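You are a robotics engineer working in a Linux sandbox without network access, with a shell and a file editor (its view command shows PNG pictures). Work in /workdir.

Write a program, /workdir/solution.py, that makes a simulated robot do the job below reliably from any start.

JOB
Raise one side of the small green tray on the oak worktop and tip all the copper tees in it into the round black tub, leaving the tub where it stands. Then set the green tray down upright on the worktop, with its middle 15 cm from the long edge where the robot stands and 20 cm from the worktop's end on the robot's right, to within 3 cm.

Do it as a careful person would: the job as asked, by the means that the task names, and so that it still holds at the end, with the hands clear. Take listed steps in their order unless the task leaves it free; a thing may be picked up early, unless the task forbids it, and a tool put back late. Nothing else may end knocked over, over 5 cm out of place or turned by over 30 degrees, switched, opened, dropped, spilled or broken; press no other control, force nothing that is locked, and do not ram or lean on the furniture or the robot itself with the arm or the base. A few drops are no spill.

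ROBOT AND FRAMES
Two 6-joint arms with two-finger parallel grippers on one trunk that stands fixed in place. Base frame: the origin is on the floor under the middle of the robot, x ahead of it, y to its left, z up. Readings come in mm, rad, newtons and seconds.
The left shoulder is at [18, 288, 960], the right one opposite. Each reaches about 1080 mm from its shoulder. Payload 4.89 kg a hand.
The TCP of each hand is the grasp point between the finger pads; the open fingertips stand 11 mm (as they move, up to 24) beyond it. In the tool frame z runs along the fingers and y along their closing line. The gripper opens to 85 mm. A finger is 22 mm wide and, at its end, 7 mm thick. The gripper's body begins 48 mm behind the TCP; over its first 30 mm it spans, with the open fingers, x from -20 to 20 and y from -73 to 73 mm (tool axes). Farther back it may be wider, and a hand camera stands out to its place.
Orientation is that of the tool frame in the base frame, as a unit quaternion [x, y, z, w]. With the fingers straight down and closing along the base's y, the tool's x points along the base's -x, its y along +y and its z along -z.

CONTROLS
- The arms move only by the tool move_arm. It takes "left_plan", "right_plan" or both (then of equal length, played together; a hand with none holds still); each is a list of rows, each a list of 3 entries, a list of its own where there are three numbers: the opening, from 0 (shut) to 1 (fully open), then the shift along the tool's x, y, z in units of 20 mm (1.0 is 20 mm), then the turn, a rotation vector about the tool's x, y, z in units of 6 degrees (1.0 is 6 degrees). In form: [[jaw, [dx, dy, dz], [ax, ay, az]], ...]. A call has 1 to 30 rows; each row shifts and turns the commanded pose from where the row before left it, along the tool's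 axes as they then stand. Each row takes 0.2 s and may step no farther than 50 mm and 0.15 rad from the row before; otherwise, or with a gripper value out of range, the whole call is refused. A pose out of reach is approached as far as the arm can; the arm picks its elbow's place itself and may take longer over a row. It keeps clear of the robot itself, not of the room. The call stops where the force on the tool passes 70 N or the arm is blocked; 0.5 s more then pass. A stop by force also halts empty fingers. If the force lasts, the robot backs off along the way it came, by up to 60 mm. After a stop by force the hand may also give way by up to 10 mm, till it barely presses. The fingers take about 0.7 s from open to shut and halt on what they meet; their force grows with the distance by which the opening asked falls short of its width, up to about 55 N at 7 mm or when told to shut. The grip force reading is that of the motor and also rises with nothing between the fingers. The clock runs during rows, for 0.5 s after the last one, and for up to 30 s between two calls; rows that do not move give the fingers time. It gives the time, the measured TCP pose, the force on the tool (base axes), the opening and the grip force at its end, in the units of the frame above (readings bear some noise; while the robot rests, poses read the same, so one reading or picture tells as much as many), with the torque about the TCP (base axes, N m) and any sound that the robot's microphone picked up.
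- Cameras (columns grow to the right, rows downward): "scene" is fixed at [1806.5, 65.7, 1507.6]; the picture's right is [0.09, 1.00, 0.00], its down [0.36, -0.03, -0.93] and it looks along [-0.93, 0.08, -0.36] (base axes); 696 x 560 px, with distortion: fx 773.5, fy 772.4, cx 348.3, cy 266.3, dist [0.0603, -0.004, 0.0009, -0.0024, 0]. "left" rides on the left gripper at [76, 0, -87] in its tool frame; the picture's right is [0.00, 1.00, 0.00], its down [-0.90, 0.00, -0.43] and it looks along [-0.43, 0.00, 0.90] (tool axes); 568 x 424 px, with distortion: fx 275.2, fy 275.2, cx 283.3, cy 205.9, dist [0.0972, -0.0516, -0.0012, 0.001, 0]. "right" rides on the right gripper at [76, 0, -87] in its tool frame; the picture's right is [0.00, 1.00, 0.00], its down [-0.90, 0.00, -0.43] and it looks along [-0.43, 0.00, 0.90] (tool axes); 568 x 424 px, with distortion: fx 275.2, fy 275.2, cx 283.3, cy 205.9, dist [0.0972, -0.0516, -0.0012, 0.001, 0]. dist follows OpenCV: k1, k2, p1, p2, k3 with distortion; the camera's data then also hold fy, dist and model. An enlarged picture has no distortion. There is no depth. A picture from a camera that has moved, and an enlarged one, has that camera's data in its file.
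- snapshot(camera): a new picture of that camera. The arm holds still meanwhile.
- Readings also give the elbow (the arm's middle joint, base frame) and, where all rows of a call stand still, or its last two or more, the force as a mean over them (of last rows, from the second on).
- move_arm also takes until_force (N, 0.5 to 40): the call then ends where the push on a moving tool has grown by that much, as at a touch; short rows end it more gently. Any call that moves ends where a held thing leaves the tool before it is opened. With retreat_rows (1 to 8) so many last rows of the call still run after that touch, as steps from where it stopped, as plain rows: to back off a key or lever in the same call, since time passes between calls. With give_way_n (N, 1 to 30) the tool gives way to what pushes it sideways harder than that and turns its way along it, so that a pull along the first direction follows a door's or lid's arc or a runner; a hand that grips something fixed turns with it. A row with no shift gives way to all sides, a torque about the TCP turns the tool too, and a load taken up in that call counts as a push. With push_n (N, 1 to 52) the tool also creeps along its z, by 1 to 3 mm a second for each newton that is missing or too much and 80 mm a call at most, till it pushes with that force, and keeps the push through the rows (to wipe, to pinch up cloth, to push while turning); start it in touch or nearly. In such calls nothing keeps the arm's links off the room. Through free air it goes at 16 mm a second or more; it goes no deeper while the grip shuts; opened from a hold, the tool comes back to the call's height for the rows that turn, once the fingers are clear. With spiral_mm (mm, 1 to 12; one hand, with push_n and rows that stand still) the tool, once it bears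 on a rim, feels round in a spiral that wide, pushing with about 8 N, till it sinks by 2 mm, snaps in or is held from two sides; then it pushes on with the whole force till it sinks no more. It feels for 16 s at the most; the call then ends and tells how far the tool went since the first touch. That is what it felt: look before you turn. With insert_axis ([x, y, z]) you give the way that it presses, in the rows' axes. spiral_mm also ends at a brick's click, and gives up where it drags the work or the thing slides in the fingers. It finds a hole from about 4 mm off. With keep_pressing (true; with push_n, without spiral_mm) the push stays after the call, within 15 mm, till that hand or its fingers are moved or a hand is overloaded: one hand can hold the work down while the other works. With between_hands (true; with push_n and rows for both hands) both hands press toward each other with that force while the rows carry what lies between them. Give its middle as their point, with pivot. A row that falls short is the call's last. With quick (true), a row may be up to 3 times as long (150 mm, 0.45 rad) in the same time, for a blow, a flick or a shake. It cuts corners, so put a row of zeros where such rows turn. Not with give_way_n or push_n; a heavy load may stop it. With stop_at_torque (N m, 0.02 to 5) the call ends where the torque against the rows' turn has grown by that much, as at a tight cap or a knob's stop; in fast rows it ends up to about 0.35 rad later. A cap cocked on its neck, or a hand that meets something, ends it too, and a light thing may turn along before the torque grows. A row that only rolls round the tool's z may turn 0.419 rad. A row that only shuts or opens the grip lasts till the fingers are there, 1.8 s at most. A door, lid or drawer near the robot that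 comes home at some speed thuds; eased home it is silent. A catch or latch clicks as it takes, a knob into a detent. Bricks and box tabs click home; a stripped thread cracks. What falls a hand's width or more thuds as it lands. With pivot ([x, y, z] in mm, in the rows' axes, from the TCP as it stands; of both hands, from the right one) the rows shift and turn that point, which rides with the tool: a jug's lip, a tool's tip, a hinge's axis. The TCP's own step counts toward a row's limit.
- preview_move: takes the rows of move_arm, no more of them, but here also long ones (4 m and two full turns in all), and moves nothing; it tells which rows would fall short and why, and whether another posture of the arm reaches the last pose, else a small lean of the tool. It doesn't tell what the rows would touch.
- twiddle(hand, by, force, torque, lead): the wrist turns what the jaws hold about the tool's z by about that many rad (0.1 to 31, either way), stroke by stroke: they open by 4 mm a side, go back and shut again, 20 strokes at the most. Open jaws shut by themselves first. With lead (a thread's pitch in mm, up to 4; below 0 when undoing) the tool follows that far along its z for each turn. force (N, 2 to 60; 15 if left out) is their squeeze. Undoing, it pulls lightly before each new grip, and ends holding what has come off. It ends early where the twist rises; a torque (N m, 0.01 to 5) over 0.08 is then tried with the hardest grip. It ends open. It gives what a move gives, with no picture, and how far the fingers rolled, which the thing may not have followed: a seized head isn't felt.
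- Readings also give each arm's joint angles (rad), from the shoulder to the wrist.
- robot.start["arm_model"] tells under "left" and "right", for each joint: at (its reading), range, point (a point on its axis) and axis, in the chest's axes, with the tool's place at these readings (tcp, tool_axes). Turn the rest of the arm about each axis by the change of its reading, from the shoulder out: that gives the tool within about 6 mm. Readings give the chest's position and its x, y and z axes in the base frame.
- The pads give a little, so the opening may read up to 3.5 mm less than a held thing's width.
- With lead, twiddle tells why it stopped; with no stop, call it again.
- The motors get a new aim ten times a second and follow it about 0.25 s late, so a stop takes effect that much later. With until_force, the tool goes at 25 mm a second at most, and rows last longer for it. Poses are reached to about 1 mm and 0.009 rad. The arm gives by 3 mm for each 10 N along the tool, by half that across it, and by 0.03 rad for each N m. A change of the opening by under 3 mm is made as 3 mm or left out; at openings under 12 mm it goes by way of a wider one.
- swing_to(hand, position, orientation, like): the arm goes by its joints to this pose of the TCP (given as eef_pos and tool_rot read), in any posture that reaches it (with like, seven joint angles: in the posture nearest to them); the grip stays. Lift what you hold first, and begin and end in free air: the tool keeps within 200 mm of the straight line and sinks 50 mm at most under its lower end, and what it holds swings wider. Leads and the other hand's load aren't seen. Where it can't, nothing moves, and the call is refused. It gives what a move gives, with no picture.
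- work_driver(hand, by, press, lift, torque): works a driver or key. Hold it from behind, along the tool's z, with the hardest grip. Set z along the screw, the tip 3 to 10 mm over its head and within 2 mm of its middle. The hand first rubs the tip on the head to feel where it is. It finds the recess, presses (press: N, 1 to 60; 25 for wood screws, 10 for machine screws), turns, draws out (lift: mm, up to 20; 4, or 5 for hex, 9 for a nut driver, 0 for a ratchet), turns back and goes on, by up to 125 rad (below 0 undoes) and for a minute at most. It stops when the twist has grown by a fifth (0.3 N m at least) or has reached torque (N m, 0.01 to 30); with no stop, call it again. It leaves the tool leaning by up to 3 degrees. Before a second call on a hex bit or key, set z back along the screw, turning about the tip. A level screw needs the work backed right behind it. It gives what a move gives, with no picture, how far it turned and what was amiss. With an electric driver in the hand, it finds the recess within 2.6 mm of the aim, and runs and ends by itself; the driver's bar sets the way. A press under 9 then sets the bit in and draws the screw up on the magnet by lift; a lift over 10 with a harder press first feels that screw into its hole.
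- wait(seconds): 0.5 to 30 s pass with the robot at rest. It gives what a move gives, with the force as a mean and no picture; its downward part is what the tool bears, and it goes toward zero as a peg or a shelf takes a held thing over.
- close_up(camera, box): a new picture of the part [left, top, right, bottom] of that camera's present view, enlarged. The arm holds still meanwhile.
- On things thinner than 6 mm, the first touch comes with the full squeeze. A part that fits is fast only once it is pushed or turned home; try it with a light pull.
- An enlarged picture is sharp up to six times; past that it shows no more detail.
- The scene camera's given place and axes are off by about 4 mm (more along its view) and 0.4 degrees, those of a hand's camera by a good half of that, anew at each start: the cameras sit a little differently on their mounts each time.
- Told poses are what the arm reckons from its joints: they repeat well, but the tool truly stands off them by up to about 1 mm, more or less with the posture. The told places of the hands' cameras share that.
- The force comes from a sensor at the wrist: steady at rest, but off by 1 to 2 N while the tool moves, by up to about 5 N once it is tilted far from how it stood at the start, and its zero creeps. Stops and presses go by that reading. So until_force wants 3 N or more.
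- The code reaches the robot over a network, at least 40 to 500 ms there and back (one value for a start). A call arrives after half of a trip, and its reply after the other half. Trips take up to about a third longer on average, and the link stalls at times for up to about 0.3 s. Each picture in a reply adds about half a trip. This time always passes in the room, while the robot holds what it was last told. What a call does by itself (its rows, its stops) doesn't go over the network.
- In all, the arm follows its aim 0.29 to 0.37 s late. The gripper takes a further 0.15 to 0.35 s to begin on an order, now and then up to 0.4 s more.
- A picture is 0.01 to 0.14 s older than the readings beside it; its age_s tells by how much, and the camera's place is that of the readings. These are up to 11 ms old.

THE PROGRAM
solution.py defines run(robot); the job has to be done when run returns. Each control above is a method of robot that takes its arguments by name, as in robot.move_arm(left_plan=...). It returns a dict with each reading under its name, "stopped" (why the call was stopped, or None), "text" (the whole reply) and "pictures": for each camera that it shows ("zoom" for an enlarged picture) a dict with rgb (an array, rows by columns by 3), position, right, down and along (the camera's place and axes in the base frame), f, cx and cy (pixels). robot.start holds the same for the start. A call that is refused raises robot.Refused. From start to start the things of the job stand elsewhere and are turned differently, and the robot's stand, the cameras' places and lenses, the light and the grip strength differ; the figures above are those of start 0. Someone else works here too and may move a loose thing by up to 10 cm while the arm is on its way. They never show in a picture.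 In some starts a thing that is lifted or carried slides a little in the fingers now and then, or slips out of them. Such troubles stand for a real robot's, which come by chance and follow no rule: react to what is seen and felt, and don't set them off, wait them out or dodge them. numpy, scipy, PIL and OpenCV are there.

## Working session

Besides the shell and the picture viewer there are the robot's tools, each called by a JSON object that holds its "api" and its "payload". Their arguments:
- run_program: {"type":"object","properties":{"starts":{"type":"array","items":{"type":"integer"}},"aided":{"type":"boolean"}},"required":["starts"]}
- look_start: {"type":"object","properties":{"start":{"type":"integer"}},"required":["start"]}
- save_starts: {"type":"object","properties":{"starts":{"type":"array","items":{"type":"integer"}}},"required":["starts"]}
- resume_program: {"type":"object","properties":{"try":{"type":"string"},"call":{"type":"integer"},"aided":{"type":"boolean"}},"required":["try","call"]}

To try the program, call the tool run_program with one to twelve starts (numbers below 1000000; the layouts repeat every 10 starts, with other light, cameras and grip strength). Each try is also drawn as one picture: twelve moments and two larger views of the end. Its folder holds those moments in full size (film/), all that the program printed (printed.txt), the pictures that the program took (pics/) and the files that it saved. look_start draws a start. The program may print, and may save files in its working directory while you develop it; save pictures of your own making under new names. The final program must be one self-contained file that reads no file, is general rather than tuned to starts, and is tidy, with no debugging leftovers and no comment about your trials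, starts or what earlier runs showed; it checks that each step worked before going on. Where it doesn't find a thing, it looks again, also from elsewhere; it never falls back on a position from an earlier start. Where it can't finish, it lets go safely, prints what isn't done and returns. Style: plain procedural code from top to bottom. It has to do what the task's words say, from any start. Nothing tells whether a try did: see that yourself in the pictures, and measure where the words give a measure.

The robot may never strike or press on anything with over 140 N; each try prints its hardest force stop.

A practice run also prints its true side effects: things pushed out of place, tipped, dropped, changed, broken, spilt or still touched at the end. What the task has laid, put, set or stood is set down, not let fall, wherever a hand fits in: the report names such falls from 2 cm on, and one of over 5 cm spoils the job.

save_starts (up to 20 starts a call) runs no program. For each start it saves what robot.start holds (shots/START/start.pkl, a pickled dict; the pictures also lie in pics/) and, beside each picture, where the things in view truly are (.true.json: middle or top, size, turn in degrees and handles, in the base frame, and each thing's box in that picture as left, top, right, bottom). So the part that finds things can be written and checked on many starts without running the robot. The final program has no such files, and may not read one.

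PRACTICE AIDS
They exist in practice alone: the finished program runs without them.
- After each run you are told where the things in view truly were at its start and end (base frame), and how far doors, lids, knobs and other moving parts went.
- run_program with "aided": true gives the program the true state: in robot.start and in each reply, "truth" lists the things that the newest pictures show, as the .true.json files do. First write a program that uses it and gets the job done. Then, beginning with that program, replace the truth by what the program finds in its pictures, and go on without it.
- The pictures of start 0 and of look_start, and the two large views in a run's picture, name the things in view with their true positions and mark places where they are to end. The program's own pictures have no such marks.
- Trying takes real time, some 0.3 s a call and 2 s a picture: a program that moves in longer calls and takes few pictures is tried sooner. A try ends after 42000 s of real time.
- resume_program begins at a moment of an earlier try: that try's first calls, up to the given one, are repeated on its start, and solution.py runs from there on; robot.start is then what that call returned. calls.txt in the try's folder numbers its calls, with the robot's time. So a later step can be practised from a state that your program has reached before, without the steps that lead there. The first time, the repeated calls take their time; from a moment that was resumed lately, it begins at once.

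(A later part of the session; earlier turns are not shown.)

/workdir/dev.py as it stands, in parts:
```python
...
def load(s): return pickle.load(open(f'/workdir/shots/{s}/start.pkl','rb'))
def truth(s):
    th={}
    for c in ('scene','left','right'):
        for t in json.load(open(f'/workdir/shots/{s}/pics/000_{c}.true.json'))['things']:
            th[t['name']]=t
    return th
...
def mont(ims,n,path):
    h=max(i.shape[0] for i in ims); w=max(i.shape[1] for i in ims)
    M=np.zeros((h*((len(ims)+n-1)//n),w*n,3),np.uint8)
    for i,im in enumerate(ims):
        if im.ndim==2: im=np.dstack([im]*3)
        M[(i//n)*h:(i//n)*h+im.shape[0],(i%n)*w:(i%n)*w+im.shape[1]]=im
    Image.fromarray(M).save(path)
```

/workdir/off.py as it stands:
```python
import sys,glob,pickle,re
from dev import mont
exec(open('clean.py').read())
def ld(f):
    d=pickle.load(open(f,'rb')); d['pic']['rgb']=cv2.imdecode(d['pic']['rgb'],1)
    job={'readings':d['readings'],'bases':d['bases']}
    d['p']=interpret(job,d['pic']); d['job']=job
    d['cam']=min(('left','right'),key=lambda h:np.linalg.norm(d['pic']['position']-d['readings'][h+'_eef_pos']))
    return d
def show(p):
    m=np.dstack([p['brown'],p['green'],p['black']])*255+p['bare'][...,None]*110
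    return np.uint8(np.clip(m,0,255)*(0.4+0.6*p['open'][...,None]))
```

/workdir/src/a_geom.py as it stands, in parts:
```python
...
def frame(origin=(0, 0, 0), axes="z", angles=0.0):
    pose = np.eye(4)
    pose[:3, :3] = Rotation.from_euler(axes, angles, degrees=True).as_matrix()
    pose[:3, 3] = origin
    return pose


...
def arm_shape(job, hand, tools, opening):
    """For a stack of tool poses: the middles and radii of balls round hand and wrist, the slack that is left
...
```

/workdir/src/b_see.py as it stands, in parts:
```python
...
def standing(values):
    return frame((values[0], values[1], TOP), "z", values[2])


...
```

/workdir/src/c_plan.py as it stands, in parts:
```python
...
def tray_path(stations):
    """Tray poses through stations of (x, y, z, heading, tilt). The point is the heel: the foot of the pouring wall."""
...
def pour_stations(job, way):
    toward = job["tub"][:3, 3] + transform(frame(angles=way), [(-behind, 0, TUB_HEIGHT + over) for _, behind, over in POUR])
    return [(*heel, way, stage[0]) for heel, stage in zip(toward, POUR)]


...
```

```bash
cd /workdir && ls runs runs/007_start23 | head -70; for s in 34 23; do echo "=== $s"; grep -v "^  mv\|plan_pour\|   plan_place\|   copper" runs/007_start$s/log.txt | cut -c1-170 | head -70; done
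```

```text
runs:
002_start11
003_start2
004_start12
004_start15
004_start16
004_start17
004_start19
004_start3
004_start5
004_start6
004_start7
004_start9
006_start10
006_start4
006_start7
007_start16
007_start18
007_start23
007_start30
007_start31
007_start32
007_start34
007_start35

runs/007_start23:
calls.txt
film
film.png
log.txt
p01.pkl
p02.pkl
p03.pkl
p04.pkl
p05.pkl
p06.pkl
p07.pkl
p08.pkl
p09.pkl
p10.pkl
p11.pkl
p12.pkl
p13.pkl
p14.pkl
p15.pkl
p16.pkl
p17.pkl
p18.pkl
p19.pkl
p20.pkl
p21.pkl
p22.pkl
p23.pkl
p24.pkl
p25.pkl
p26.pkl
p27.pkl
p28.pkl
p29.pkl
p30.pkl
p31.pkl
p32.pkl
p33.pkl
p34.pkl
p35.pkl
p36.pkl
p37.pkl
pics
printed.txt
solution.py
=== 34
find_corner (480.0 -448.5 840.0 h-360.0)
   fit black 3 (581.4 -22.7 840.0 h-360.0) 0.74
find_tub 3 (581.4 -22.7 840.0 h-360.0) ([583.0, -23.0, 878.0], 7.0, 0)
   fit green 3 (580.2 250.6 840.0 h-89.7) 1.00
find_tray 3 (580.2 250.6 840.0 h-89.7) ([584.0, 250.0, 860.0], 90.0, 0)
find_tees 2936
find_bar [[683.0, -272.0], [683.0, -412.0]] ([605.0, -340.0, 846.0], 90.0, 0)
find_bar [[684.0, -268.0], [684.0, -414.0]] ([605.0, -340.0, 846.0], 90.0, 0)
== nudge_square None
   fit black 6 (581.3 -23.2 840.0 h-360.0) 0.75
find_tub 6 (581.3 -23.2 840.0 h-360.0) ([583.0, -23.0, 878.0], 7.0, 0)
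   fit green 6 (580.0 250.1 840.0 h-89.7) 1.00
find_tray 6 (580.0 250.1 840.0 h-89.7) ([584.0, 250.0, 860.0], 90.0, 0)
find_tees 3076
plan_grip (580.0 250.1 840.0 h-269.7) [  5.   -63.75  31.  ]
   fit green 7 (581.7 249.9 840.0 h-269.5) 1.00
   fit green 8 (581.7 249.9 840.0 h-269.6) 0.96
== pick_up True
   fit green 10 (581.8 254.5 936.2 h-269.6) 0.98
check_grip [ -0.4 -63.8  35.1] lean 41.7 centre [581.8 255.1 956.2] tilt 1.7 ([582.0, 250.0, 960.0], 90.0, 0)
   fit black 10 (572.4 24.3 840.0 h-360.0) 0.17
find_tub 10 None ([583.0, -23.0, 878.0], 7.0, 0)
   fit green 12 (641.3 -92.4 992.4 h-229.9) 0.97
check_grip [  1.8 -63.8  33. ] lean 38.3 centre [ 633.6  -83.4 1008.5] tilt 36.4 ([635.0, -85.0, 1007.0], 130.0, 36)
   fit black 12 (579.6 -21.1 840.0 h-360.0) 0.51
find_tub 12 (579.6 -21.1 840.0 h-360.0) ([583.0, -23.0, 878.0], 7.0, 0)
   fit green 14 (649.1 -80.4 995.6 h-220.4) 0.94
check_grip [  1.5 -63.8  33.1] lean 38.4 centre [ 639.3  -72.  1010.9] tilt 40.2 ([641.0, -74.0, 1009.0], 139.0, 40)
== pour True
   fit green 16 (580.9 252.6 935.5 h-269.6) 0.96
check_grip [ -1.9 -63.8  38.6] lean 39.8 centre [580.9 253.1 955.5] tilt 1.3 ([581.0, 249.0, 958.0], 90.0, 0)
   fit green 18 (582.0 253.9 866.6 h-269.5) 0.92
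check_grip [ -4.4 -63.8  44.2] lean 38.3 centre [582.  253.4 886.6] tilt 1.5 ([582.0, 246.0, 894.0], 90.0, 2)
== set_down None
   fit black 20 (573.6 -19.9 840.0 h-360.0) 0.76
find_tub 20 (573.6 -19.9 840.0 h-360.0) ([576.0, -20.0, 878.0], 7.0, 0)
   fit green 20 (577.6 242.4 840.0 h-89.3) 1.00
find_tray 20 (577.6 242.4 840.0 h-89.3) ([581.0, 242.0, 860.0], 90.0, 0)
find_tees 0
plan_grip (577.6 242.4 840.0 h-269.3) [  5.   -63.75  31.  ]
   fit green 21 (579.2 242.6 840.0 h-269.2) 0.96
   fit green 22 (578.9 242.2 840.0 h-269.1) 0.98
== pick_up True
   fit green 24 (628.7 -265.3 934.4 h-85.0) 0.92
check_grip [  9.2 -63.5  34.7] lean 32.2 centre [ 628.5 -262.5  954.2] tilt 8.1 ([629.0, -265.0, 953.0], -85.0, 5)
   fit green 26 (627.3 -263.8 870.7 h-85.0) 0.98
check_grip [  6.1 -63.5  37. ] lean 35.7 centre [ 627.4 -265.2  890.6] tilt 3.8 ([627.0, -265.0, 891.0], -85.0, 3)
== set_down None
   fit black 28 (573.8 -20.2 840.0 h-360.0) 0.73
find_tub 28 (573.8 -20.2 840.0 h-360.0) ([576.0, -20.0, 878.0], 7.0, 0)
   fit green 28 (628.0 -266.0 840.0 h-85.1) 0.94
find_tray 28 (628.0 -266.0 840.0 h-85.1) ([627.0, -264.0, 860.0], -85.0, 0)
find_tees 0
=== 23
find_corner (530.5 -498.1 840.0 h-0.3)
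   fit black 3 (647.8 -70.2 840.0 h-360.0) 0.66
find_tub 3 (647.8 -70.2 840.0 h-360.0) ([648.0, -71.0, 878.0], -70.0, 0)
   fit green 3 (670.5 152.3 840.0 h-90.0) 0.88
find_tray 3 (670.5 152.3 840.0 h-90.0) ([670.0, 150.0, 860.0], 90.0, 0)
find_tees 344
find_bar [[767.0, -370.0], [767.0, -498.0]] ([691.0, -440.0, 846.0], 90.0, 0)
plan_grip (670.5 152.3 840.0 h-90.0) [  5.   -63.75  31.  ]
   fit green 4 (671.8 148.7 840.0 h-90.0) 0.99
   fit green 5 (671.8 148.8 840.0 h-90.0) 0.95
== pick_up False
   fit black 7 (647.9 -70.2 840.0 h-360.0) 0.67
find_tub 7 (647.9 -70.2 840.0 h-360.0) ([648.0, -71.0, 878.0], -70.0, 0)
   fit green 7 (670.5 152.1 840.0 h-90.0) 0.89
find_tray 7 (670.5 152.1 840.0 h-90.0) ([670.0, 150.0, 860.0], 90.0, 0)
find_tees 336
find_bar [[770.0, -370.0], [770.0, -498.0]] ([691.0, -440.0, 846.0], 90.0, 0)
plan_grip (670.5 152.1 840.0 h-90.0) [  5.   -63.75  31.  ]
   fit green 8 (671.8 148.5 840.0 h-90.0) 0.99
   fit green 9 (671.8 149.0 840.0 h-90.0) 0.99
== pick_up False
   fit black 11 (647.7 -70.3 840.0 h-360.0) 0.67
find_tub 11 (647.7 -70.3 840.0 h-360.0) ([648.0, -71.0, 878.0], -70.0, 0)
   fit green 11 (670.3 152.1 840.0 h-90.0) 0.89
find_tray 11 (670.3 152.1 840.0 h-90.0) ([670.0, 150.0, 860.0], 90.0, 0)
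find_tees 192
find_bar [[766.2000122070312, -371.8999938964844], [768.4000244140625, -498.1000061035156]] ([691.0, -440.0, 846.0], 90.0, 0)
plan_grip (670.3 152.1 840.0 h-90.0) [  5.   -63.75  31.  ]
   fit green 12 (671.9 148.9 840.0 h-90.0) 0.99
   fit green 13 (671.9 148.9 840.0 h-90.0) 0.99
== pick_up False
   fit black 15 (647.9 -70.3 840.0 h-360.0) 0.67
find_tub 15 (647.9 -70.3 840.0 h-360.0) ([648.0, -71.0, 878.0], -70.0, 0)
   fit green 15 (670.5 152.1 840.0 h-90.0) 0.89
find_tray 15 (670.5 152.1 840.0 h-90.0) ([670.0, 150.0, 860.0], 90.0, 0)
find_tees 216
find_bar [[768.7999877929688, -369.8999938964844], [771.0, -498.1000061035156]] ([691.0, -440.0, 846.0], 90.0, 0)
plan_grip (670.5 152.1 840.0 h-90.0) [  5.   -63.75  31.  ]
   fit green 16 (671.7 148.4 840.0 h-90.0) 1.00
   fit green 17 (671.7 148.7 840.0 h-90.0) 0.97
== pick_up False
   fit black 19 (648.0 -70.2 840.0 h-360.0) 0.67
find_tub 19 (648.0 -70.2 840.0 h-360.0) ([648.0, -71.0, 878.0], -70.0, 0)
   fit green 19 (670.6 152.2 840.0 h-90.0) 0.89
find_tray 19 (670.6 152.2 840.0 h-90.0) ([670.0, 150.0, 860.0], 90.0, 0)
find_tees 204
find_bar [[770.0, -372.0], [770.0, -498.0]] ([691.0, -440.0, 846.0], 90.0, 0)
plan_grip (670.6 152.2 840.0 h-90.0) [  5.   -63.75  31.  ]
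   fit green 20 (671.8 148.4 840.0 h-89.9) 1.00
   fit green 21 (671.9 148.8 840.0 h-90.0) 0.99
== pick_up False
   fit black 23 (647.9 -70.3 840.0 h-360.0) 0.66
find_tub 23 (647.9 -70.3 840.0 h-360.0) ([648.0, -71.0, 878.0], -70.0, 0)
   fit green 23 (670.5 152.1 840.0 h-90.0) 0.88
find_tray 23 (670.5 152.1 840.0 h-90.0) ([670.0, 150.0, 860.0], 90.0, 0)
find_tees 192
find_bar [[768.0, -370.0], [768.0, -498.0]] ([691.0, -440.0, 846.0], 90.0, 0)
plan_grip (670.5 152.1 840.0 h-90.0) [  5.   -63.75  31.  ]
   fit green 24 (671.6 148.9 840.0 h-89.9) 1.00
   fit green 25 (672.0 148.8 840.0 h-90.0) 0.99
== pick_up False
   fit black 27 (647.9 -70.3 840.0 h-360.0) 0.66
find_tub 27 (647.9 -70.3 840.0 h-360.0) ([648.0, -71.0, 878.0], -70.0, 0)
   fit green 27 (670.5 152.1 840.0 h-90.1) 0.88
find_tray 27 (670.5 152.1 840.0 h-90.1) ([670.0, 150.0, 860.0], 90.0, 0)
find_tees 264
find_bar [[767.0, -370.0], [767.0, -498.0]] ([691.0, -440.0, 846.0], 90.0, 0)
plan_grip (670.5 152.1 840.0 h-90.1) [  5.   -63.75  31.  ]
   fit green 28 (671.6 148.7 840.0 h-89.9) 0.99
   fit green 29 (671.8 149.2 840.0 h-90.1) 0.97
```

```bash
cd /workdir && cat dev.py | head -40; cat > v1.py <<'E'
from off import *
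from PIL import Image
rows=[]
for s in (23,18,34,30):
    ds=[ld(f'runs/007_start{s}/p{n:02d}.pkl') for n in (2,3)]
    rows.append(np.hstack([d['pic']['rgb'] for d in ds]+[show(ds[1]['p'])]))
im=np.vstack(rows); Image.fromarray(im).save('/tmp/v.png'); print(im.shape)
E
python3 v1.py; for s in 16 30 31 18; do echo "=== $s"; grep "plan_place\|==\|plan_grip" runs/007_start$s/log.txt | cut -c1-100 | awk '/plan_place/{l=$0;next}{if(l)print l;l="";print}' | head -20; done
```

```text
import json,pickle,numpy as np,cv2
from PIL import Image
def load(s): return pickle.load(open(f'/workdir/shots/{s}/start.pkl','rb'))
def truth(s):
    th={}
    for c in ('scene','left','right'):
        for t in json.load(open(f'/workdir/shots/{s}/pics/000_{c}.true.json'))['things']:
            th[t['name']]=t
    return th
def loadpic(path):
    p=json.load(open(path[:-4]+'.json'))
    for k in ('position','right','down','along','dist'):
        if k in p: p[k]=np.array(p[k],float)
    p['rgb']=np.array(Image.open(path).convert('RGB'))
    return p
def project(pic,P):
    d=np.asarray(P,float)-pic['position']
    z=np.maximum(d@pic['along'],1e-6); x=d@pic['right']/z; y=d@pic['down']/z
    k1,k2,p1,p2,k3=pic.get('dist',np.zeros(5))
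    r=np.minimum(x*x+y*y,2.0); g=1+k1*r+k2*r*r+k3*r**3
    u=x*g+2*p1*x*y+p2*(r+2*x*x); v=y*g+p1*(r+2*y*y)+2*p2*x*y
    return np.stack([pic['cx']+pic['f']*u,pic['cy']+pic.get('fy',pic['f'])*v],-1)
def rect(pic,x0,x1,y0,y1,z,step=1.0):
    X,Y=np.meshgrid(np.arange(x0,x1,step),np.arange(y0,y1,step),indexing='ij')
    uv=project(pic,np.stack([X,Y,np.full_like(X,z)],-1)).astype(np.float32)
    return cv2.remap(pic['rgb'],uv[...,0],uv[...,1],cv2.INTER_CUBIC)
def mont(ims,n,path):
    h=max(i.shape[0] for i in ims); w=max(i.shape[1] for i in ims)
    M=np.zeros((h*((len(ims)+n-1)//n),w*n,3),np.uint8)
    for i,im in enumerate(ims):
        if im.ndim==2: im=np.dstack([im]*3)
        M[(i//n)*h:(i//n)*h+im.shape[0],(i%n)*w:(i%n)*w+im.shape[1]]=im
    Image.fromarray(M).save(path)
(1696, 1704, 3)
=== 16
   plan_place 0.0 (630.0 -249.6 840.0 h-90.0) dt 0.1
plan_grip (653.9 248.2 840.0 h-89.8) [ 5.   63.75 31.  ]
== pick_up True
== pour False
== set_down None
   plan_place 0.0 (630.0 -249.6 840.0 h-90.0) dt 0.1
plan_grip (651.1 249.4 840.0 h-89.7) [ 5.   63.75 31.  ]
== pick_up False
   plan_place 0.0 (630.0 -249.6 840.0 h-90.0) dt 0.1
plan_grip (650.9 249.3 840.0 h-269.9) [ 5.   63.75 31.  ]
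== pick_up True
== pour True
   plan_place 0.0 (630.0 -249.6 840.0 h-90.0) dt 0.1
== set_down None
=== 30
   plan_place 0.0 (682.0 -246.0 840.0 h-90.0) dt 0.1
plan_grip (713.3 249.8 840.0 h-269.8) [ 20.   -63.75  31.  ]
== pick_up True
== pour False
== set_down None
   plan_place 0.0 (682.0 -246.0 840.0 h-90.0) dt 0.1
plan_grip (710.0 252.8 840.0 h-89.4) [  5.   -63.75  31.  ]
== pick_up True
== pour True
   plan_place 0.0 (682.0 -246.0 840.0 h-90.0) dt 0.1
== set_down None
=== 31
   plan_place 145.6 None dt 0.1
== nudge_square None
   plan_place 1.0 (628.0 -198.0 840.0 h-95.0) dt 0.1
plan_grip (577.7 304.4 840.0 h-269.9) [  5.   -63.75  31.  ]
== pick_up True
== pour False
== set_down None
   plan_place 1.0 (628.0 -198.0 840.0 h-95.0) dt 0.1
plan_grip (579.2 303.4 840.0 h-90.0) [  5.   -63.75  31.  ]
== pick_up True
== pour True
   plan_place 5.0 (625.0 -198.0 840.0 h-100.0) dt 0.1
== set_down None
=== 18
   plan_place 145.6 None dt 0.1
== nudge_square None
   plan_place 145.6 None dt 0.1
plan_grip (579.4 304.8 840.0 h-90.0) [ 5.   63.75 31.  ]
== pick_up True
== pour True
   plan_place 158.6 None dt 0.1
== set_down None
   plan_place 145.6 None dt 0.1
plan_grip (578.7 305.4 840.0 h-89.9) [ 5.   63.75 31.  ]
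== pick_up True
   plan_place 145.6 None dt 0.1
== set_down None
   plan_place 145.6 None dt 0.1
plan_grip (578.1 305.7 840.0 h-89.9) [ 5.   63.75 31.  ]
== pick_up True
   plan_place 145.6 None dt 0.1
== set_down None
   plan_place 158.2 None dt 0.1
plan_grip (577.4 306.6 840.0 h-90.1) [ 5.   63.75 31.  ]
```

View /tmp/v.png

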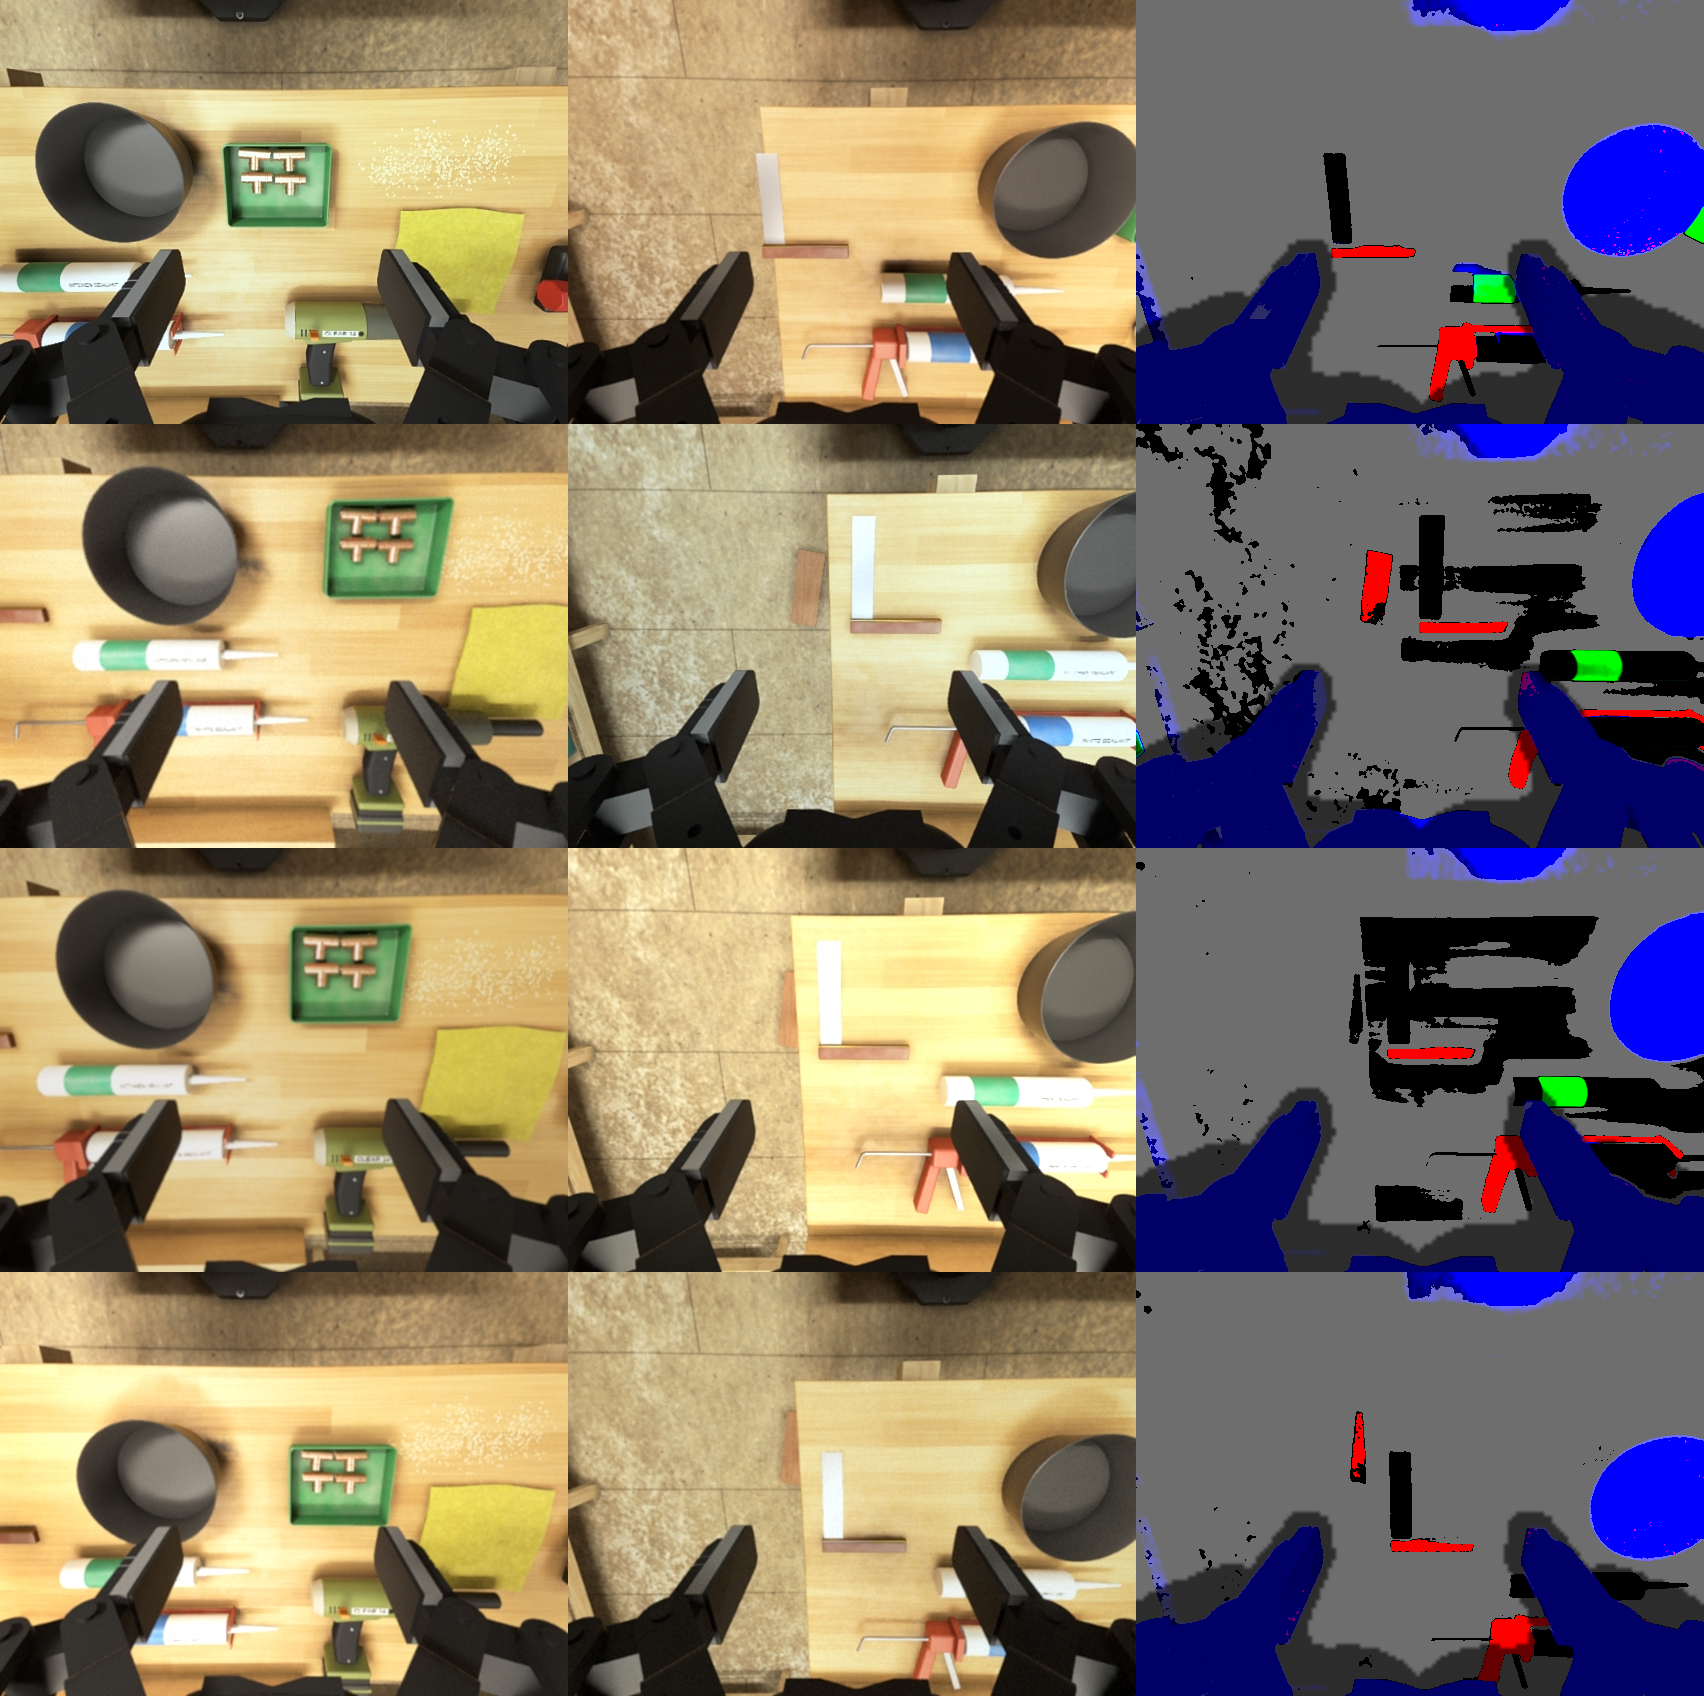

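```bash
cd /workdir && for s in 16 30 31; do echo "=== $s"; awk '/== pick_up True/{f=1} f{print} /== pour/{if(f)exit}' runs/007_start$s/log.txt | cut -c1-190; done; echo; awk '/== set_down/{f=1} f{print} /== pick_up/{if(f)exit}' runs/007_start16/log.txt | grep -v plan_p | cut -c1-190
```

```text
=== 16
== pick_up True
   fit green 7 (656.5 247.8 940.2 h-89.8) 0.91
check_grip [ 4.7 64.1 30.7] lean 36.9 centre [656.4 248.8 960.2] tilt 2.9 ([657.0, 250.0, 959.0], 90.0, 1)
   fit black 7 (575.0 64.7 840.0 h-360.0) 0.16
find_tub 7 None ([593.0, 12.0, 878.0], -82.0, 0)
   plan_pour 24.3 -180 dt 0.1
  mv 30.0 left 19 [661.5, -51.6, 1011.4] F [-0.4, 0.2, -2.2] open 2.4 44.9  
   fit green 9 (681.9 12.5 990.5 h-179.9) 0.79
check_grip [ 0.1 64.1 29.1] lean 41.8 centre [ 667.9   12.5 1004.7] tilt 44.7 ([672.0, 12.0, 1006.0], 1.0, 42)
   fit black 9 (578.7 63.9 840.0 h-360.0) 0.20
find_tub 9 None ([593.0, 12.0, 878.0], -82.0, 0)
   plan_pour 33.0 -180 dt 0.1
  mv 33.1 left 2 [664.4, -51.9, 1014.3] F [-0.5, 0.2, -2.0] open 2.4 45.3  
  mv 37.1 left 14 [607.1, -52.7, 970.3] F [-3.0, -0.9, -1.5] open 2.4 45.3  
  mv 44.1 left 30 [566.0, -51.8, 969.5] F [-3.4, -1.2, -1.8] open 2.4 45.0  
  mv 49.0 left 19 [665.2, -51.8, 1018.5] F [-0.8, -0.2, -2.2] open 2.4 45.0  
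   fit green 11 (683.6 12.4 995.5 h-179.9) 0.82
check_grip [-1.1 64.1 29.6] lean 42.3 centre [ 670.6   12.3 1010.7] tilt 40.6 ([676.0, 12.0, 1013.0], 0.0, 38)
   copper 3243
== pour False
=== 30
== pick_up True
   fit green 7 (705.6 245.5 940.8 h-270.0) 0.91
check_grip [ 21.9 -63.9  30.8] lean 42.1 centre [705.6 246.2 960.8] tilt 2.0 ([706.0, 250.0, 959.0], 90.0, 1)
   fit black 7 (697.2 -22.6 840.0 h-360.0) 0.61
find_tub 7 (697.2 -22.6 840.0 h-360.0) ([696.0, -29.0, 878.0], 79.0, 0)
   plan_pour 7.6 -210 dt 0.1
  mv 29.4 left 21 [775.5, 4.8, 1000.6] F [-0.2, 0.1, -3.1] open 2.4 24.0  
   fit green 9 (772.9 -67.7 994.0 h-210.2) 0.93
check_grip [ 22.3 -64.   26.7] lean 41.6 centre [ 762.   -61.3 1009.5] tilt 39.3 ([762.0, -61.0, 1003.0], 150.0, 38)
   fit black 9 (696.1 -30.8 840.0 h-360.0) 0.51
find_tub 9 (696.1 -30.8 840.0 h-360.0) ([696.0, -29.0, 878.0], 79.0, 0)
   plan_pour 10.7 -190 dt 0.1
  mv 32.7 left 5 [763.5, 23.2, 998.2] F [0.4, 0.0, -2.5] open 2.4 23.6  
  mv 36.5 left 14 [721.9, 27.8, 948.1] F [2.3, -2.0, -1.3] open 2.4 23.5  
  mv 44.4 left 30 [689.2, 36.2, 970.7] F [3.1, -2.2, -1.0] open 2.4 23.4 stopped in row 30 (left hand): the arm was blocked (forearm on something outside); the com ['the left forearm leant o
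== pour False
=== 31
== pick_up True
   fit green 10 (577.7 299.9 938.4 h-270.0) 0.97
check_grip [  5.5 -64.1  32.4] lean 41.3 centre [577.7 300.3 958.3] tilt 1.2 ([578.0, 301.0, 959.0], 90.0, 0)
   fit black 10 (595.8 64.4 840.0 h-360.0) 0.82
find_tub 10 (595.8 64.4 840.0 h-360.0) ([600.0, 65.0, 878.0], 89.0, 0)
   plan_pour 27.7 -220 dt 0.1
  mv 52.0 left 19 [687.0, 70.6, 1013.5] F [0.0, 0.2, -2.4] open 2.3 24.5  
   fit green 12 (664.0 6.1 994.1 h-220.2) 0.99
check_grip [  7.5 -64.1  30. ] lean 38.4 centre [ 654.8   13.9 1010.1] tilt 37.0 ([655.0, 14.0, 1006.0], 140.0, 36)
   fit black 12 (601.4 66.1 840.0 h-360.0) 0.66
find_tub 12 (601.4 66.1 840.0 h-360.0) ([600.0, 65.0, 878.0], 89.0, 0)
   plan_pour 26.2 -210 dt 0.1
  mv 55.0 left 3 [691.2, 88.6, 1008.8] F [0.3, -0.9, -1.8] open 2.3 24.8  
  mv 58.7 left 14 [644.2, 115.8, 963.3] F [0.0, 1.3, 1.2] open 2.3 24.4  
  mv 65.7 left 30 [612.2, 133.4, 962.3] F [1.3, 3.1, 1.5] open 2.3 24.6  
  mv 70.5 left 19 [689.8, 88.4, 1015.4] F [-0.5, -0.1, -1.0] open 2.3 25.0  
   fit green 14 (679.7 20.1 995.9 h-210.3) 0.99
check_grip [  7.3 -64.1  31.3] lean 38.5 centre [ 668.5   26.6 1011.2] tilt 40.2 ([669.0, 27.0, 1008.0], 149.0, 40)
   copper 521
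== pour False

== set_down None
  mv 67.3 left 7 [719.8, 246.2, 1039.6] F [-1.3, 1.1, 0.7] open 12.9 0.1  
  mv 69.2 right 4 [610.4, -360.5, 1190.5] F [0.1, -0.3, 0.0] open 85.2 0.1  
  mv 72.6 left 12 [630.4, 160.3, 1190.9] F [-0.1, 0.6, -0.6] open 85.2 0.0  
   fit black 17 (590.5 11.8 840.0 h-360.0) 0.72
find_tub 17 (590.5 11.8 840.0 h-360.0) ([593.0, 12.0, 878.0], -82.0, 0)
   fit green 17 (651.1 249.4 840.0 h-89.7) 0.99
find_tray 17 (651.1 249.4 840.0 h-89.7) ([654.0, 251.0, 860.0], 90.0, 0)
   copper 2154
   copper 0
find_tees 1356
find_bar [[750.0, -272.0], [750.0, -412.0]] ([677.0, -340.0, 846.0], 90.0, 0)
  mv 76.2 right 4 [664.7, -359.5, 1159.9] F [0.5, 0.4, 1.9] open 85.2 0.1  
plan_grip (651.1 249.4 840.0 h-89.7) [ 5.   63.75 31.  ]
  mv 82.8 left 12 [714.6, 244.5, 985.9] F [-1.1, 1.3, 0.7] open 20.1 0.0  
   fit green 18 (654.3 250.7 840.0 h-89.9) 0.84
  mv 84.9 left 2 [718.3, 246.0, 918.5] F [-1.3, 1.3, 1.3] open 20.1 0.0  
   fit green 19 (654.1 251.1 840.0 h-89.6) 1.00
  mv 88.7 left 11 [717.8, 246.3, 877.6] F [-0.8, 1.5, 1.5] open 20.1 0.1 stopped in row 11 (left hand): the force on the tool changed by as much as was asked; the  
== pick_up False
```

```bash
cd /workdir && grep -h "blocked" runs/007_start*/log.txt; cat > v1.py <<'E'
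from off import *
ims=[]
for s,ns in ((16,(10,11,16)),(31,(13,14,19))):
    ims+=[ld(f'runs/007_start{s}/p{n:02d}.pkl')['pic']['rgb'] for n in ns]
mont(ims,3,'/tmp/v.png')
E
python3 v1.py; ls runs/007_start30/film; cat runs/007_start30/printed.txt
```

```text
  mv 44.4 left 30 [689.2, 36.2, 970.7] F [3.1, -2.2, -1.0] open 2.4 23.4 stopped in row 30 (left hand): the arm was blocked (forearm on something outside); the com ['the left forearm leant on something, up to 82 N', 'hardest press of base, trunk or arm so far: 81 N', 'stops so far: 1']
00_0s.png
01_13s.png
02_19s.png
03_36s.png
04_51s.png
05_64s.png
06_71s.png
07_88s.png
08_104s.png
09_122s.png
10_129s.png
11_140s.png
The tees are tipped into the tub and the tray stands at its place.
```

View /tmp/v.png

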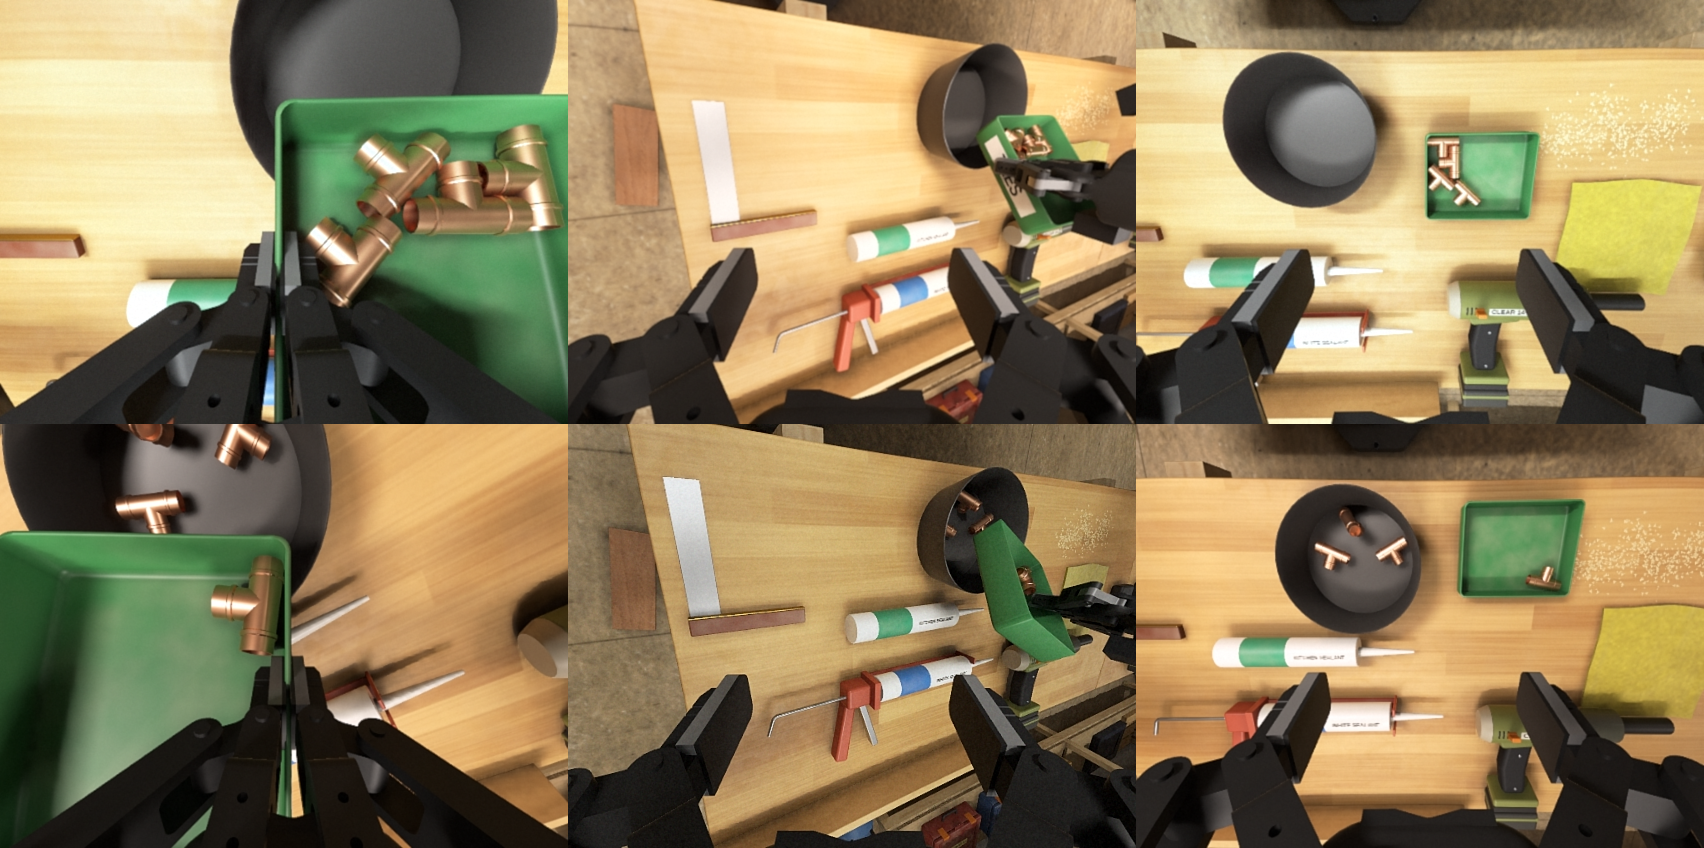

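View /workdir/runs/007_start30/film.png

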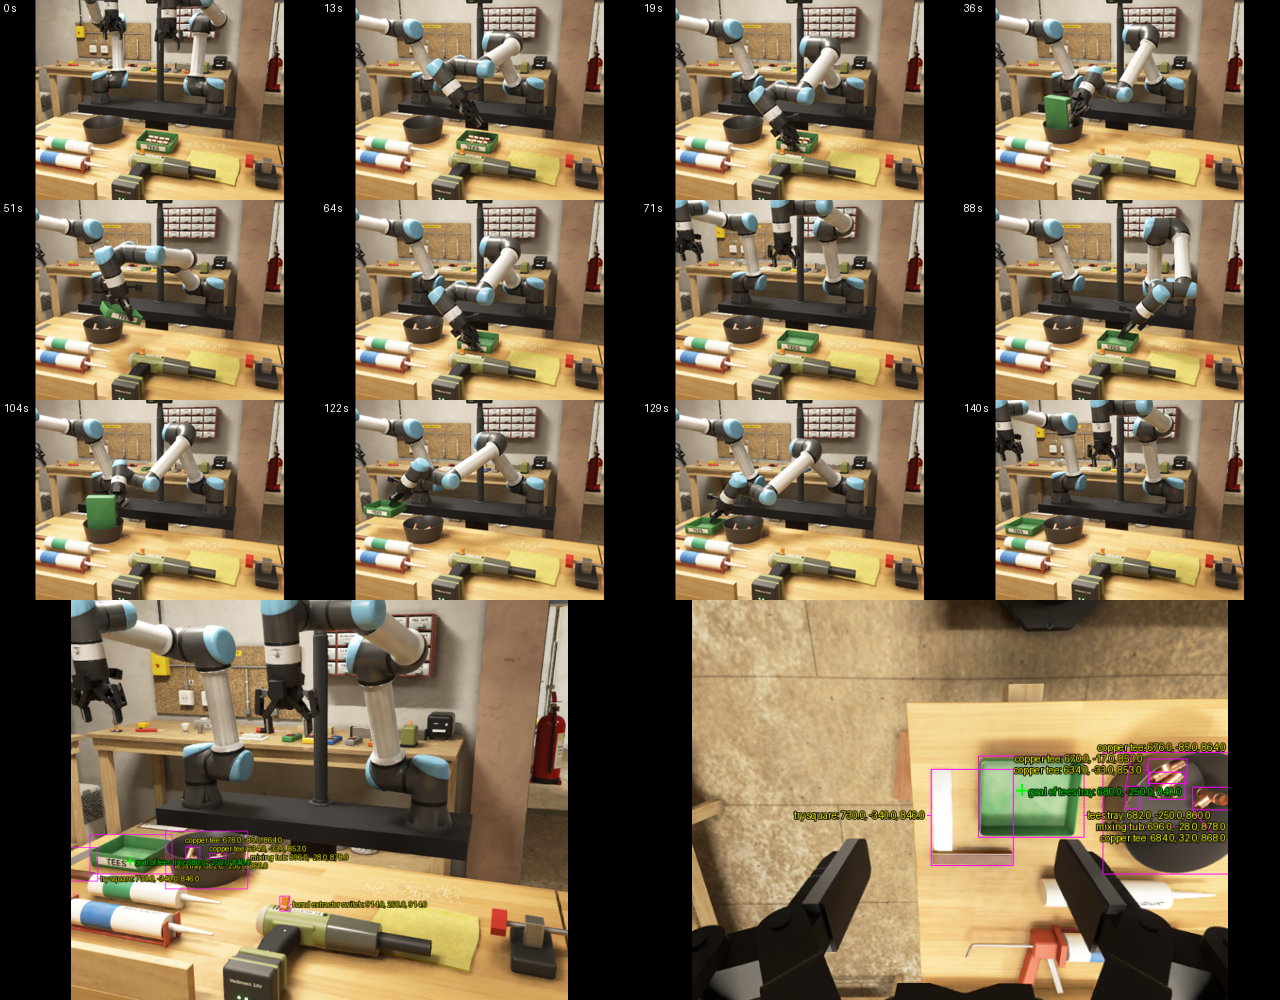

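```bash
cd /workdir && cat kin.py; head -c 1800 runs/007_start30/calls.txt; python3 -c "
from dev import *
s=load(30); print(s['arm_model']['left']); print(s.keys())
for k,t in truth(30).items(): print(k,{a:b for a,b in t.items() if a in('centre','top','size','yaw')})"
```

```text
import numpy as np
from scipy.spatial.transform import Rotation as Rot
TOP=840.; TRAY=np.array([160.,130.,40.]); TUB_R=94.; TUB_H=75.
UP=np.array([0,0,1.])
def frame(p=(0,0,0),axes='z',deg=0.):
    T=np.eye(4); T[:3,:3]=Rot.from_euler(axes,deg,degrees=True).as_matrix(); T[:3,3]=p; return T
def apply(T,P): return np.asarray(P,float)@T[:3,:3].T+T[:3,3]
BALLS=np.array([[x,y,z,r] for x,y0,z,r in [(-8,14,-26,13),(8,14,-26,13),(0,30,-45,19),(0,48,-66,18),(0,30,-78,20)] for y in (-y0,y0)]
  +[[0,0,z,41] for z in range(-112,-280,-30)]+[[-45,0,-95,26],[81,0,-98,22],[52,0,-112,14]],float)
BASE={'left':np.array([60,420,960.]),'right':np.array([60,-420,960.])}
def arm(hand,T):
    z=T[:3,2]; W=T[:3,3]-242*z; v=W-BASE[hand]; d=-134 if hand=='left' else 134
    th=np.arctan2(v[1],v[0])-np.arcsin(d/max(np.hypot(v[0],v[1]),135))
    u=np.array([-np.sin(th),np.cos(th),0]); w=np.cross(z,u); bend=np.linalg.norm(w); w/=bend
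    K=W-100*w; F=K-d*u; reach=np.linalg.norm(F-BASE[hand])
    roll=np.arctan2(np.cross(-w,T[:3,0])@z,-w@T[:3,0])
    B=np.vstack([np.c_[apply(T,BALLS[:,:3]),BALLS[:,3]],np.c_[[W-50*w,K-20*w,(K+F)/2,F-np.sign(d)*20*u],[44,46,44,46]]])
    return B,reach,bend,roll
def clear(B,tub,edge):
    h=np.hypot(B[:,0]-tub[0],B[:,1]-tub[1])
    a=np.hypot(np.maximum(h-TUB_R,0),np.maximum(B[:,2]-TOP-TUB_H,0))-B[:,3]
    b=np.hypot(np.maximum(edge-B[:,0],0),np.maximum(B[:,2]-TOP,0))-B[:,3]
    return a.min(),b[6:].min()
# tray frame: origin bottom centre, +x the pour direction. grip on wall y=+-64
def grip(side,s,lean):
    return frame((s,side*63.8,31))@frame(axes='y',deg=-lean)@frame(axes='x',deg=180)
def pour(tub,yaw,tilt):
    depth=np.interp(tilt,[40,80,110,135],[-12,25,25,10])
    heel=TOP+TUB_H-depth+max(0,-40*np.cos(np.radians(tilt)))
    return frame((tub[0],tub[1],heel),'z',yaw)@frame((-30,0,0),'y',tilt)@frame((-80,0,0))
1 2.5 s move_arm
2 4.4 s move_arm
3 4.7 s snapshot
4 5.2 s snapshot
5 8.0 s move_arm
6 13.1 s move_arm
7 13.4 s snapshot
8 15.0 s move_arm
9 15.3 s snapshot
10 18.6 s move_arm
11 20.5 s move_arm
12 22.8 s move_arm
13 23.2 s snapshot
14 23.6 s snapshot
15 29.4 s move_arm
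16 29.7 s snapshot
17 30.2 s snapshot
18 32.7 s move_arm
19 36.5 s move_arm
20 44.4 s move_arm
21 51.3 s move_arm
22 54.5 s move_arm
23 54.8 s snapshot
24 55.3 s snapshot
25 57.5 s move_arm
26 57.8 s snapshot
27 58.3 s snapshot
28 59.9 s move_arm
29 62.0 s move_arm
30 63.5 s move_arm
31 65.9 s move_arm
32 67.7 s move_arm
33 71.1 s move_arm
34 71.4 s snapshot
35 71.8 s snapshot
36 74.8 s move_arm
37 81.8 s move_arm
38 82.2 s snapshot
39 84.0 s move_arm
40 84.3 s snapshot
41 87.7 s move_arm
42 89.2 s move_arm
43 91.4 s move_arm
44 91.7 s snapshot
45 92.2 s snapshot
46 97.2 s move_arm
47 97.6 s snapshot
48 98.1 s snapshot
49 100.0 s move_arm
50 103.7 s move_arm
51 110.7 s move_arm
52 115.4 s move_arm
53 115.7 s snapshot
54 116.2 s snapshot
55 121.9 s move_arm
56 122.2 s snapshot
57 122.7 s snapshot
58 124.9 s move_arm
59 125.2 s snapshot
60 125.7 s snapshot
61 127.3 s move_arm
62 129.4 s move_arm
63 131.5 s move_arm
64 133.9 s move_arm
65 135.7 s move_arm
66 139.1 s move_arm
67 139.4 s snapshot
68 139.9 s snapshot
{'at': [0.18902, -0.19024, 0.0, 1.47096, 1.2816, 1.57062, 0.18937], 'range': [[-2.96706, 2.96706], [-1.65806, 1.95477], [0.0, 0.0], [0.03491, 2.86234], [-1.15192, 4.76475], [-2.96706, 2.96706], [-3.05433, 3.05433]], 'point': [[60.0, 420.0, 0.0], [34.1, 284.5, 0.0], [34.1, 284.5, 0.0], [-20.2, 428.2, 417.3], [348.7, 357.6, 529.4], [324.9, 232.9, 529.4], [423.2, 214.1, 429.5]], 'axis': [[0.0, 0.0, -1.0], [0.1879, 0.9822, 0.0], [0.0, 0.0, 0.0], [0.1879, 0.9822, 0.0], [-0.1879, -0.9822, 0.0], [0.9822, -0.1879, 0.0007], [-0.0007, 0.0003, 1.0]], 'slides': [False, False, False, False, False, False, False], 'tcp': [423.3, 214.0, 287.5], 'tool_axes': [[-1.0, -0.0003, -0.0007], [-0.0003, 1.0, -0.0003], [0.0007, -0.0003, -1.0]]}
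dict_keys(['stopped', 'text', 't', 'left_eef_pos', 'left_tool_rot', 'left_contact_force', 'left_torque', 'left_opening', 'left_finger_force', 'left_joint angles', 'left_elbow', 'right_eef_pos', 'right_tool_rot', 'right_contact_force', 'right_torque', 'right_opening', 'right_finger_force', 'right_joint angles', 'right_elbow', 'chest position', 'chest axes', 'pictures', 'arm_model'])
tees tray {'centre': [709.0, 250.0, 860.0], 'size': [160.0, 130.0, 40.0], 'yaw': 90.0}
mixing tub {'centre': [696.0, -29.0, 878.0], 'size': [190.0, 185.0, 75.0], 'yaw': 79.0}
copper tee {'centre': [709.0, 271.0, 852.0], 'size': [48.0, 32.0, 19.0], 'yaw': 90.0}
oak worktop {'top': [830.0, 150.0, 840.0], 'size': [1100.0, 560.0], 'yaw': 90.0}
```

View /workdir/runs/007_start30/film/03_36s.png

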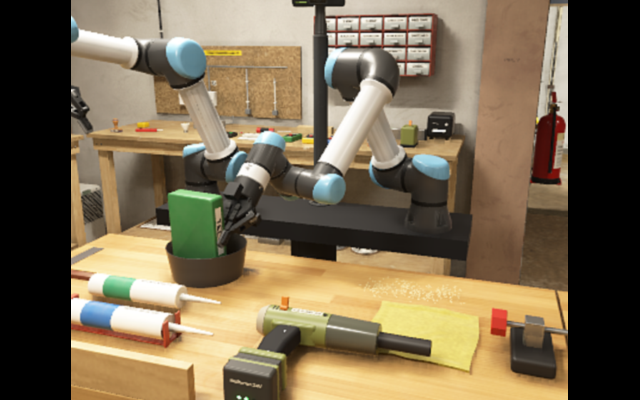

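```bash
cd /workdir && cat > v2.py <<'E'
from off import *
job={'bases':{'left':np.array([60,420,960.])},'tub':standing((696.1,-30.8,0))}
grip=frame((22.3,-64,26.7),'YX',(-41.6,180))
for st in pour_stations(job,-190):
    T=tray_path([st])@grip
    m,r,sl,roll=arm_shape(job,'left',T,2.5)
    print(st[4],T[0,:3,3].round(),m[0,-4:].round().tolist(),sl.round(),roll.round())
E
python3 v2.py; grep "^  mv" runs/007_start30/log.txt | sed -n 10,16p | cut -c1-120
```

```text
40 [763.  22. 998.] [[723.0, 38.0, 1241.0], [657.0, 62.0, 1243.0], [699.0, 118.0, 1242.0], [728.0, 200.0, 1242.0]] [54.] [-10.]
60 [744.  26. 975.] [[625.0, 56.0, 1189.0], [563.0, 80.0, 1168.0], [605.0, 136.0, 1174.0], [636.0, 217.0, 1174.0]] [140.] [-11.]
80 [729.  28. 956.] [[544.0, 70.0, 1116.0], [493.0, 92.0, 1073.0], [534.0, 147.0, 1085.0], [568.0, 227.0, 1085.0]] [138.] [-10.]
90 [722.  30. 949.] [[513.0, 75.0, 1072.0], [470.0, 94.0, 1021.0], [509.0, 149.0, 1036.0], [544.0, 229.0, 1036.0]] [137.] [-9.]
112 [703.  33. 949.] [[463.0, 80.0, 984.0], [441.0, 90.0, 918.0], [476.0, 148.0, 937.0], [513.0, 227.0, 937.0]] [134.] [-5.]
122 [694.  35. 952.] [[451.0, 80.0, 943.0], [441.0, 85.0, 874.0], [473.0, 144.0, 894.0], [511.0, 222.0, 894.0]] [132.] [-3.]
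105 [697.  34. 994.] [[463.0, 82.0, 1058.0], [434.0, 95.0, 996.0], [471.0, 152.0, 1013.0], [508.0, 231.0, 1013.0]] [134.] [-7.]
40 [ 763.   22. 1003.] [[723.0, 38.0, 1246.0], [657.0, 62.0, 1248.0], [699.0, 118.0, 1247.0], [728.0, 200.0, 1247.0]] [52.] [-10.]
  mv 32.7 left 5 [763.5, 23.2, 998.2] F [0.4, 0.0, -2.5] open 2.4 23.6  
  mv 36.5 left 14 [721.9, 27.8, 948.1] F [2.3, -2.0, -1.3] open 2.4 23.5  
  mv 44.4 left 30 [689.2, 36.2, 970.7] F [3.1, -2.2, -1.0] open 2.4 23.4 stopped in row 30 (left hand): the arm was bloc
  mv 51.3 left 30 [794.3, 154.6, 998.4] F [-1.1, -0.1, -2.1] open 2.4 23.8  ['hardest press of base, trunk or arm so far
  mv 54.5 left 11 [768.5, 270.7, 967.6] F [-1.2, -0.1, -1.8] open 2.4 23.8  ['hardest press of base, trunk or arm so far
  mv 57.5 left 5 [771.0, 270.4, 900.8] F [-1.8, 0.2, -2.3] open 2.4 23.5  ['hardest press of base, trunk or arm so far: 
  mv 59.9 left 2 [769.8, 270.2, 879.4] F [-1.7, -0.1, -2.1] open 2.4 23.6  ['hardest press of base, trunk or arm so far:
```

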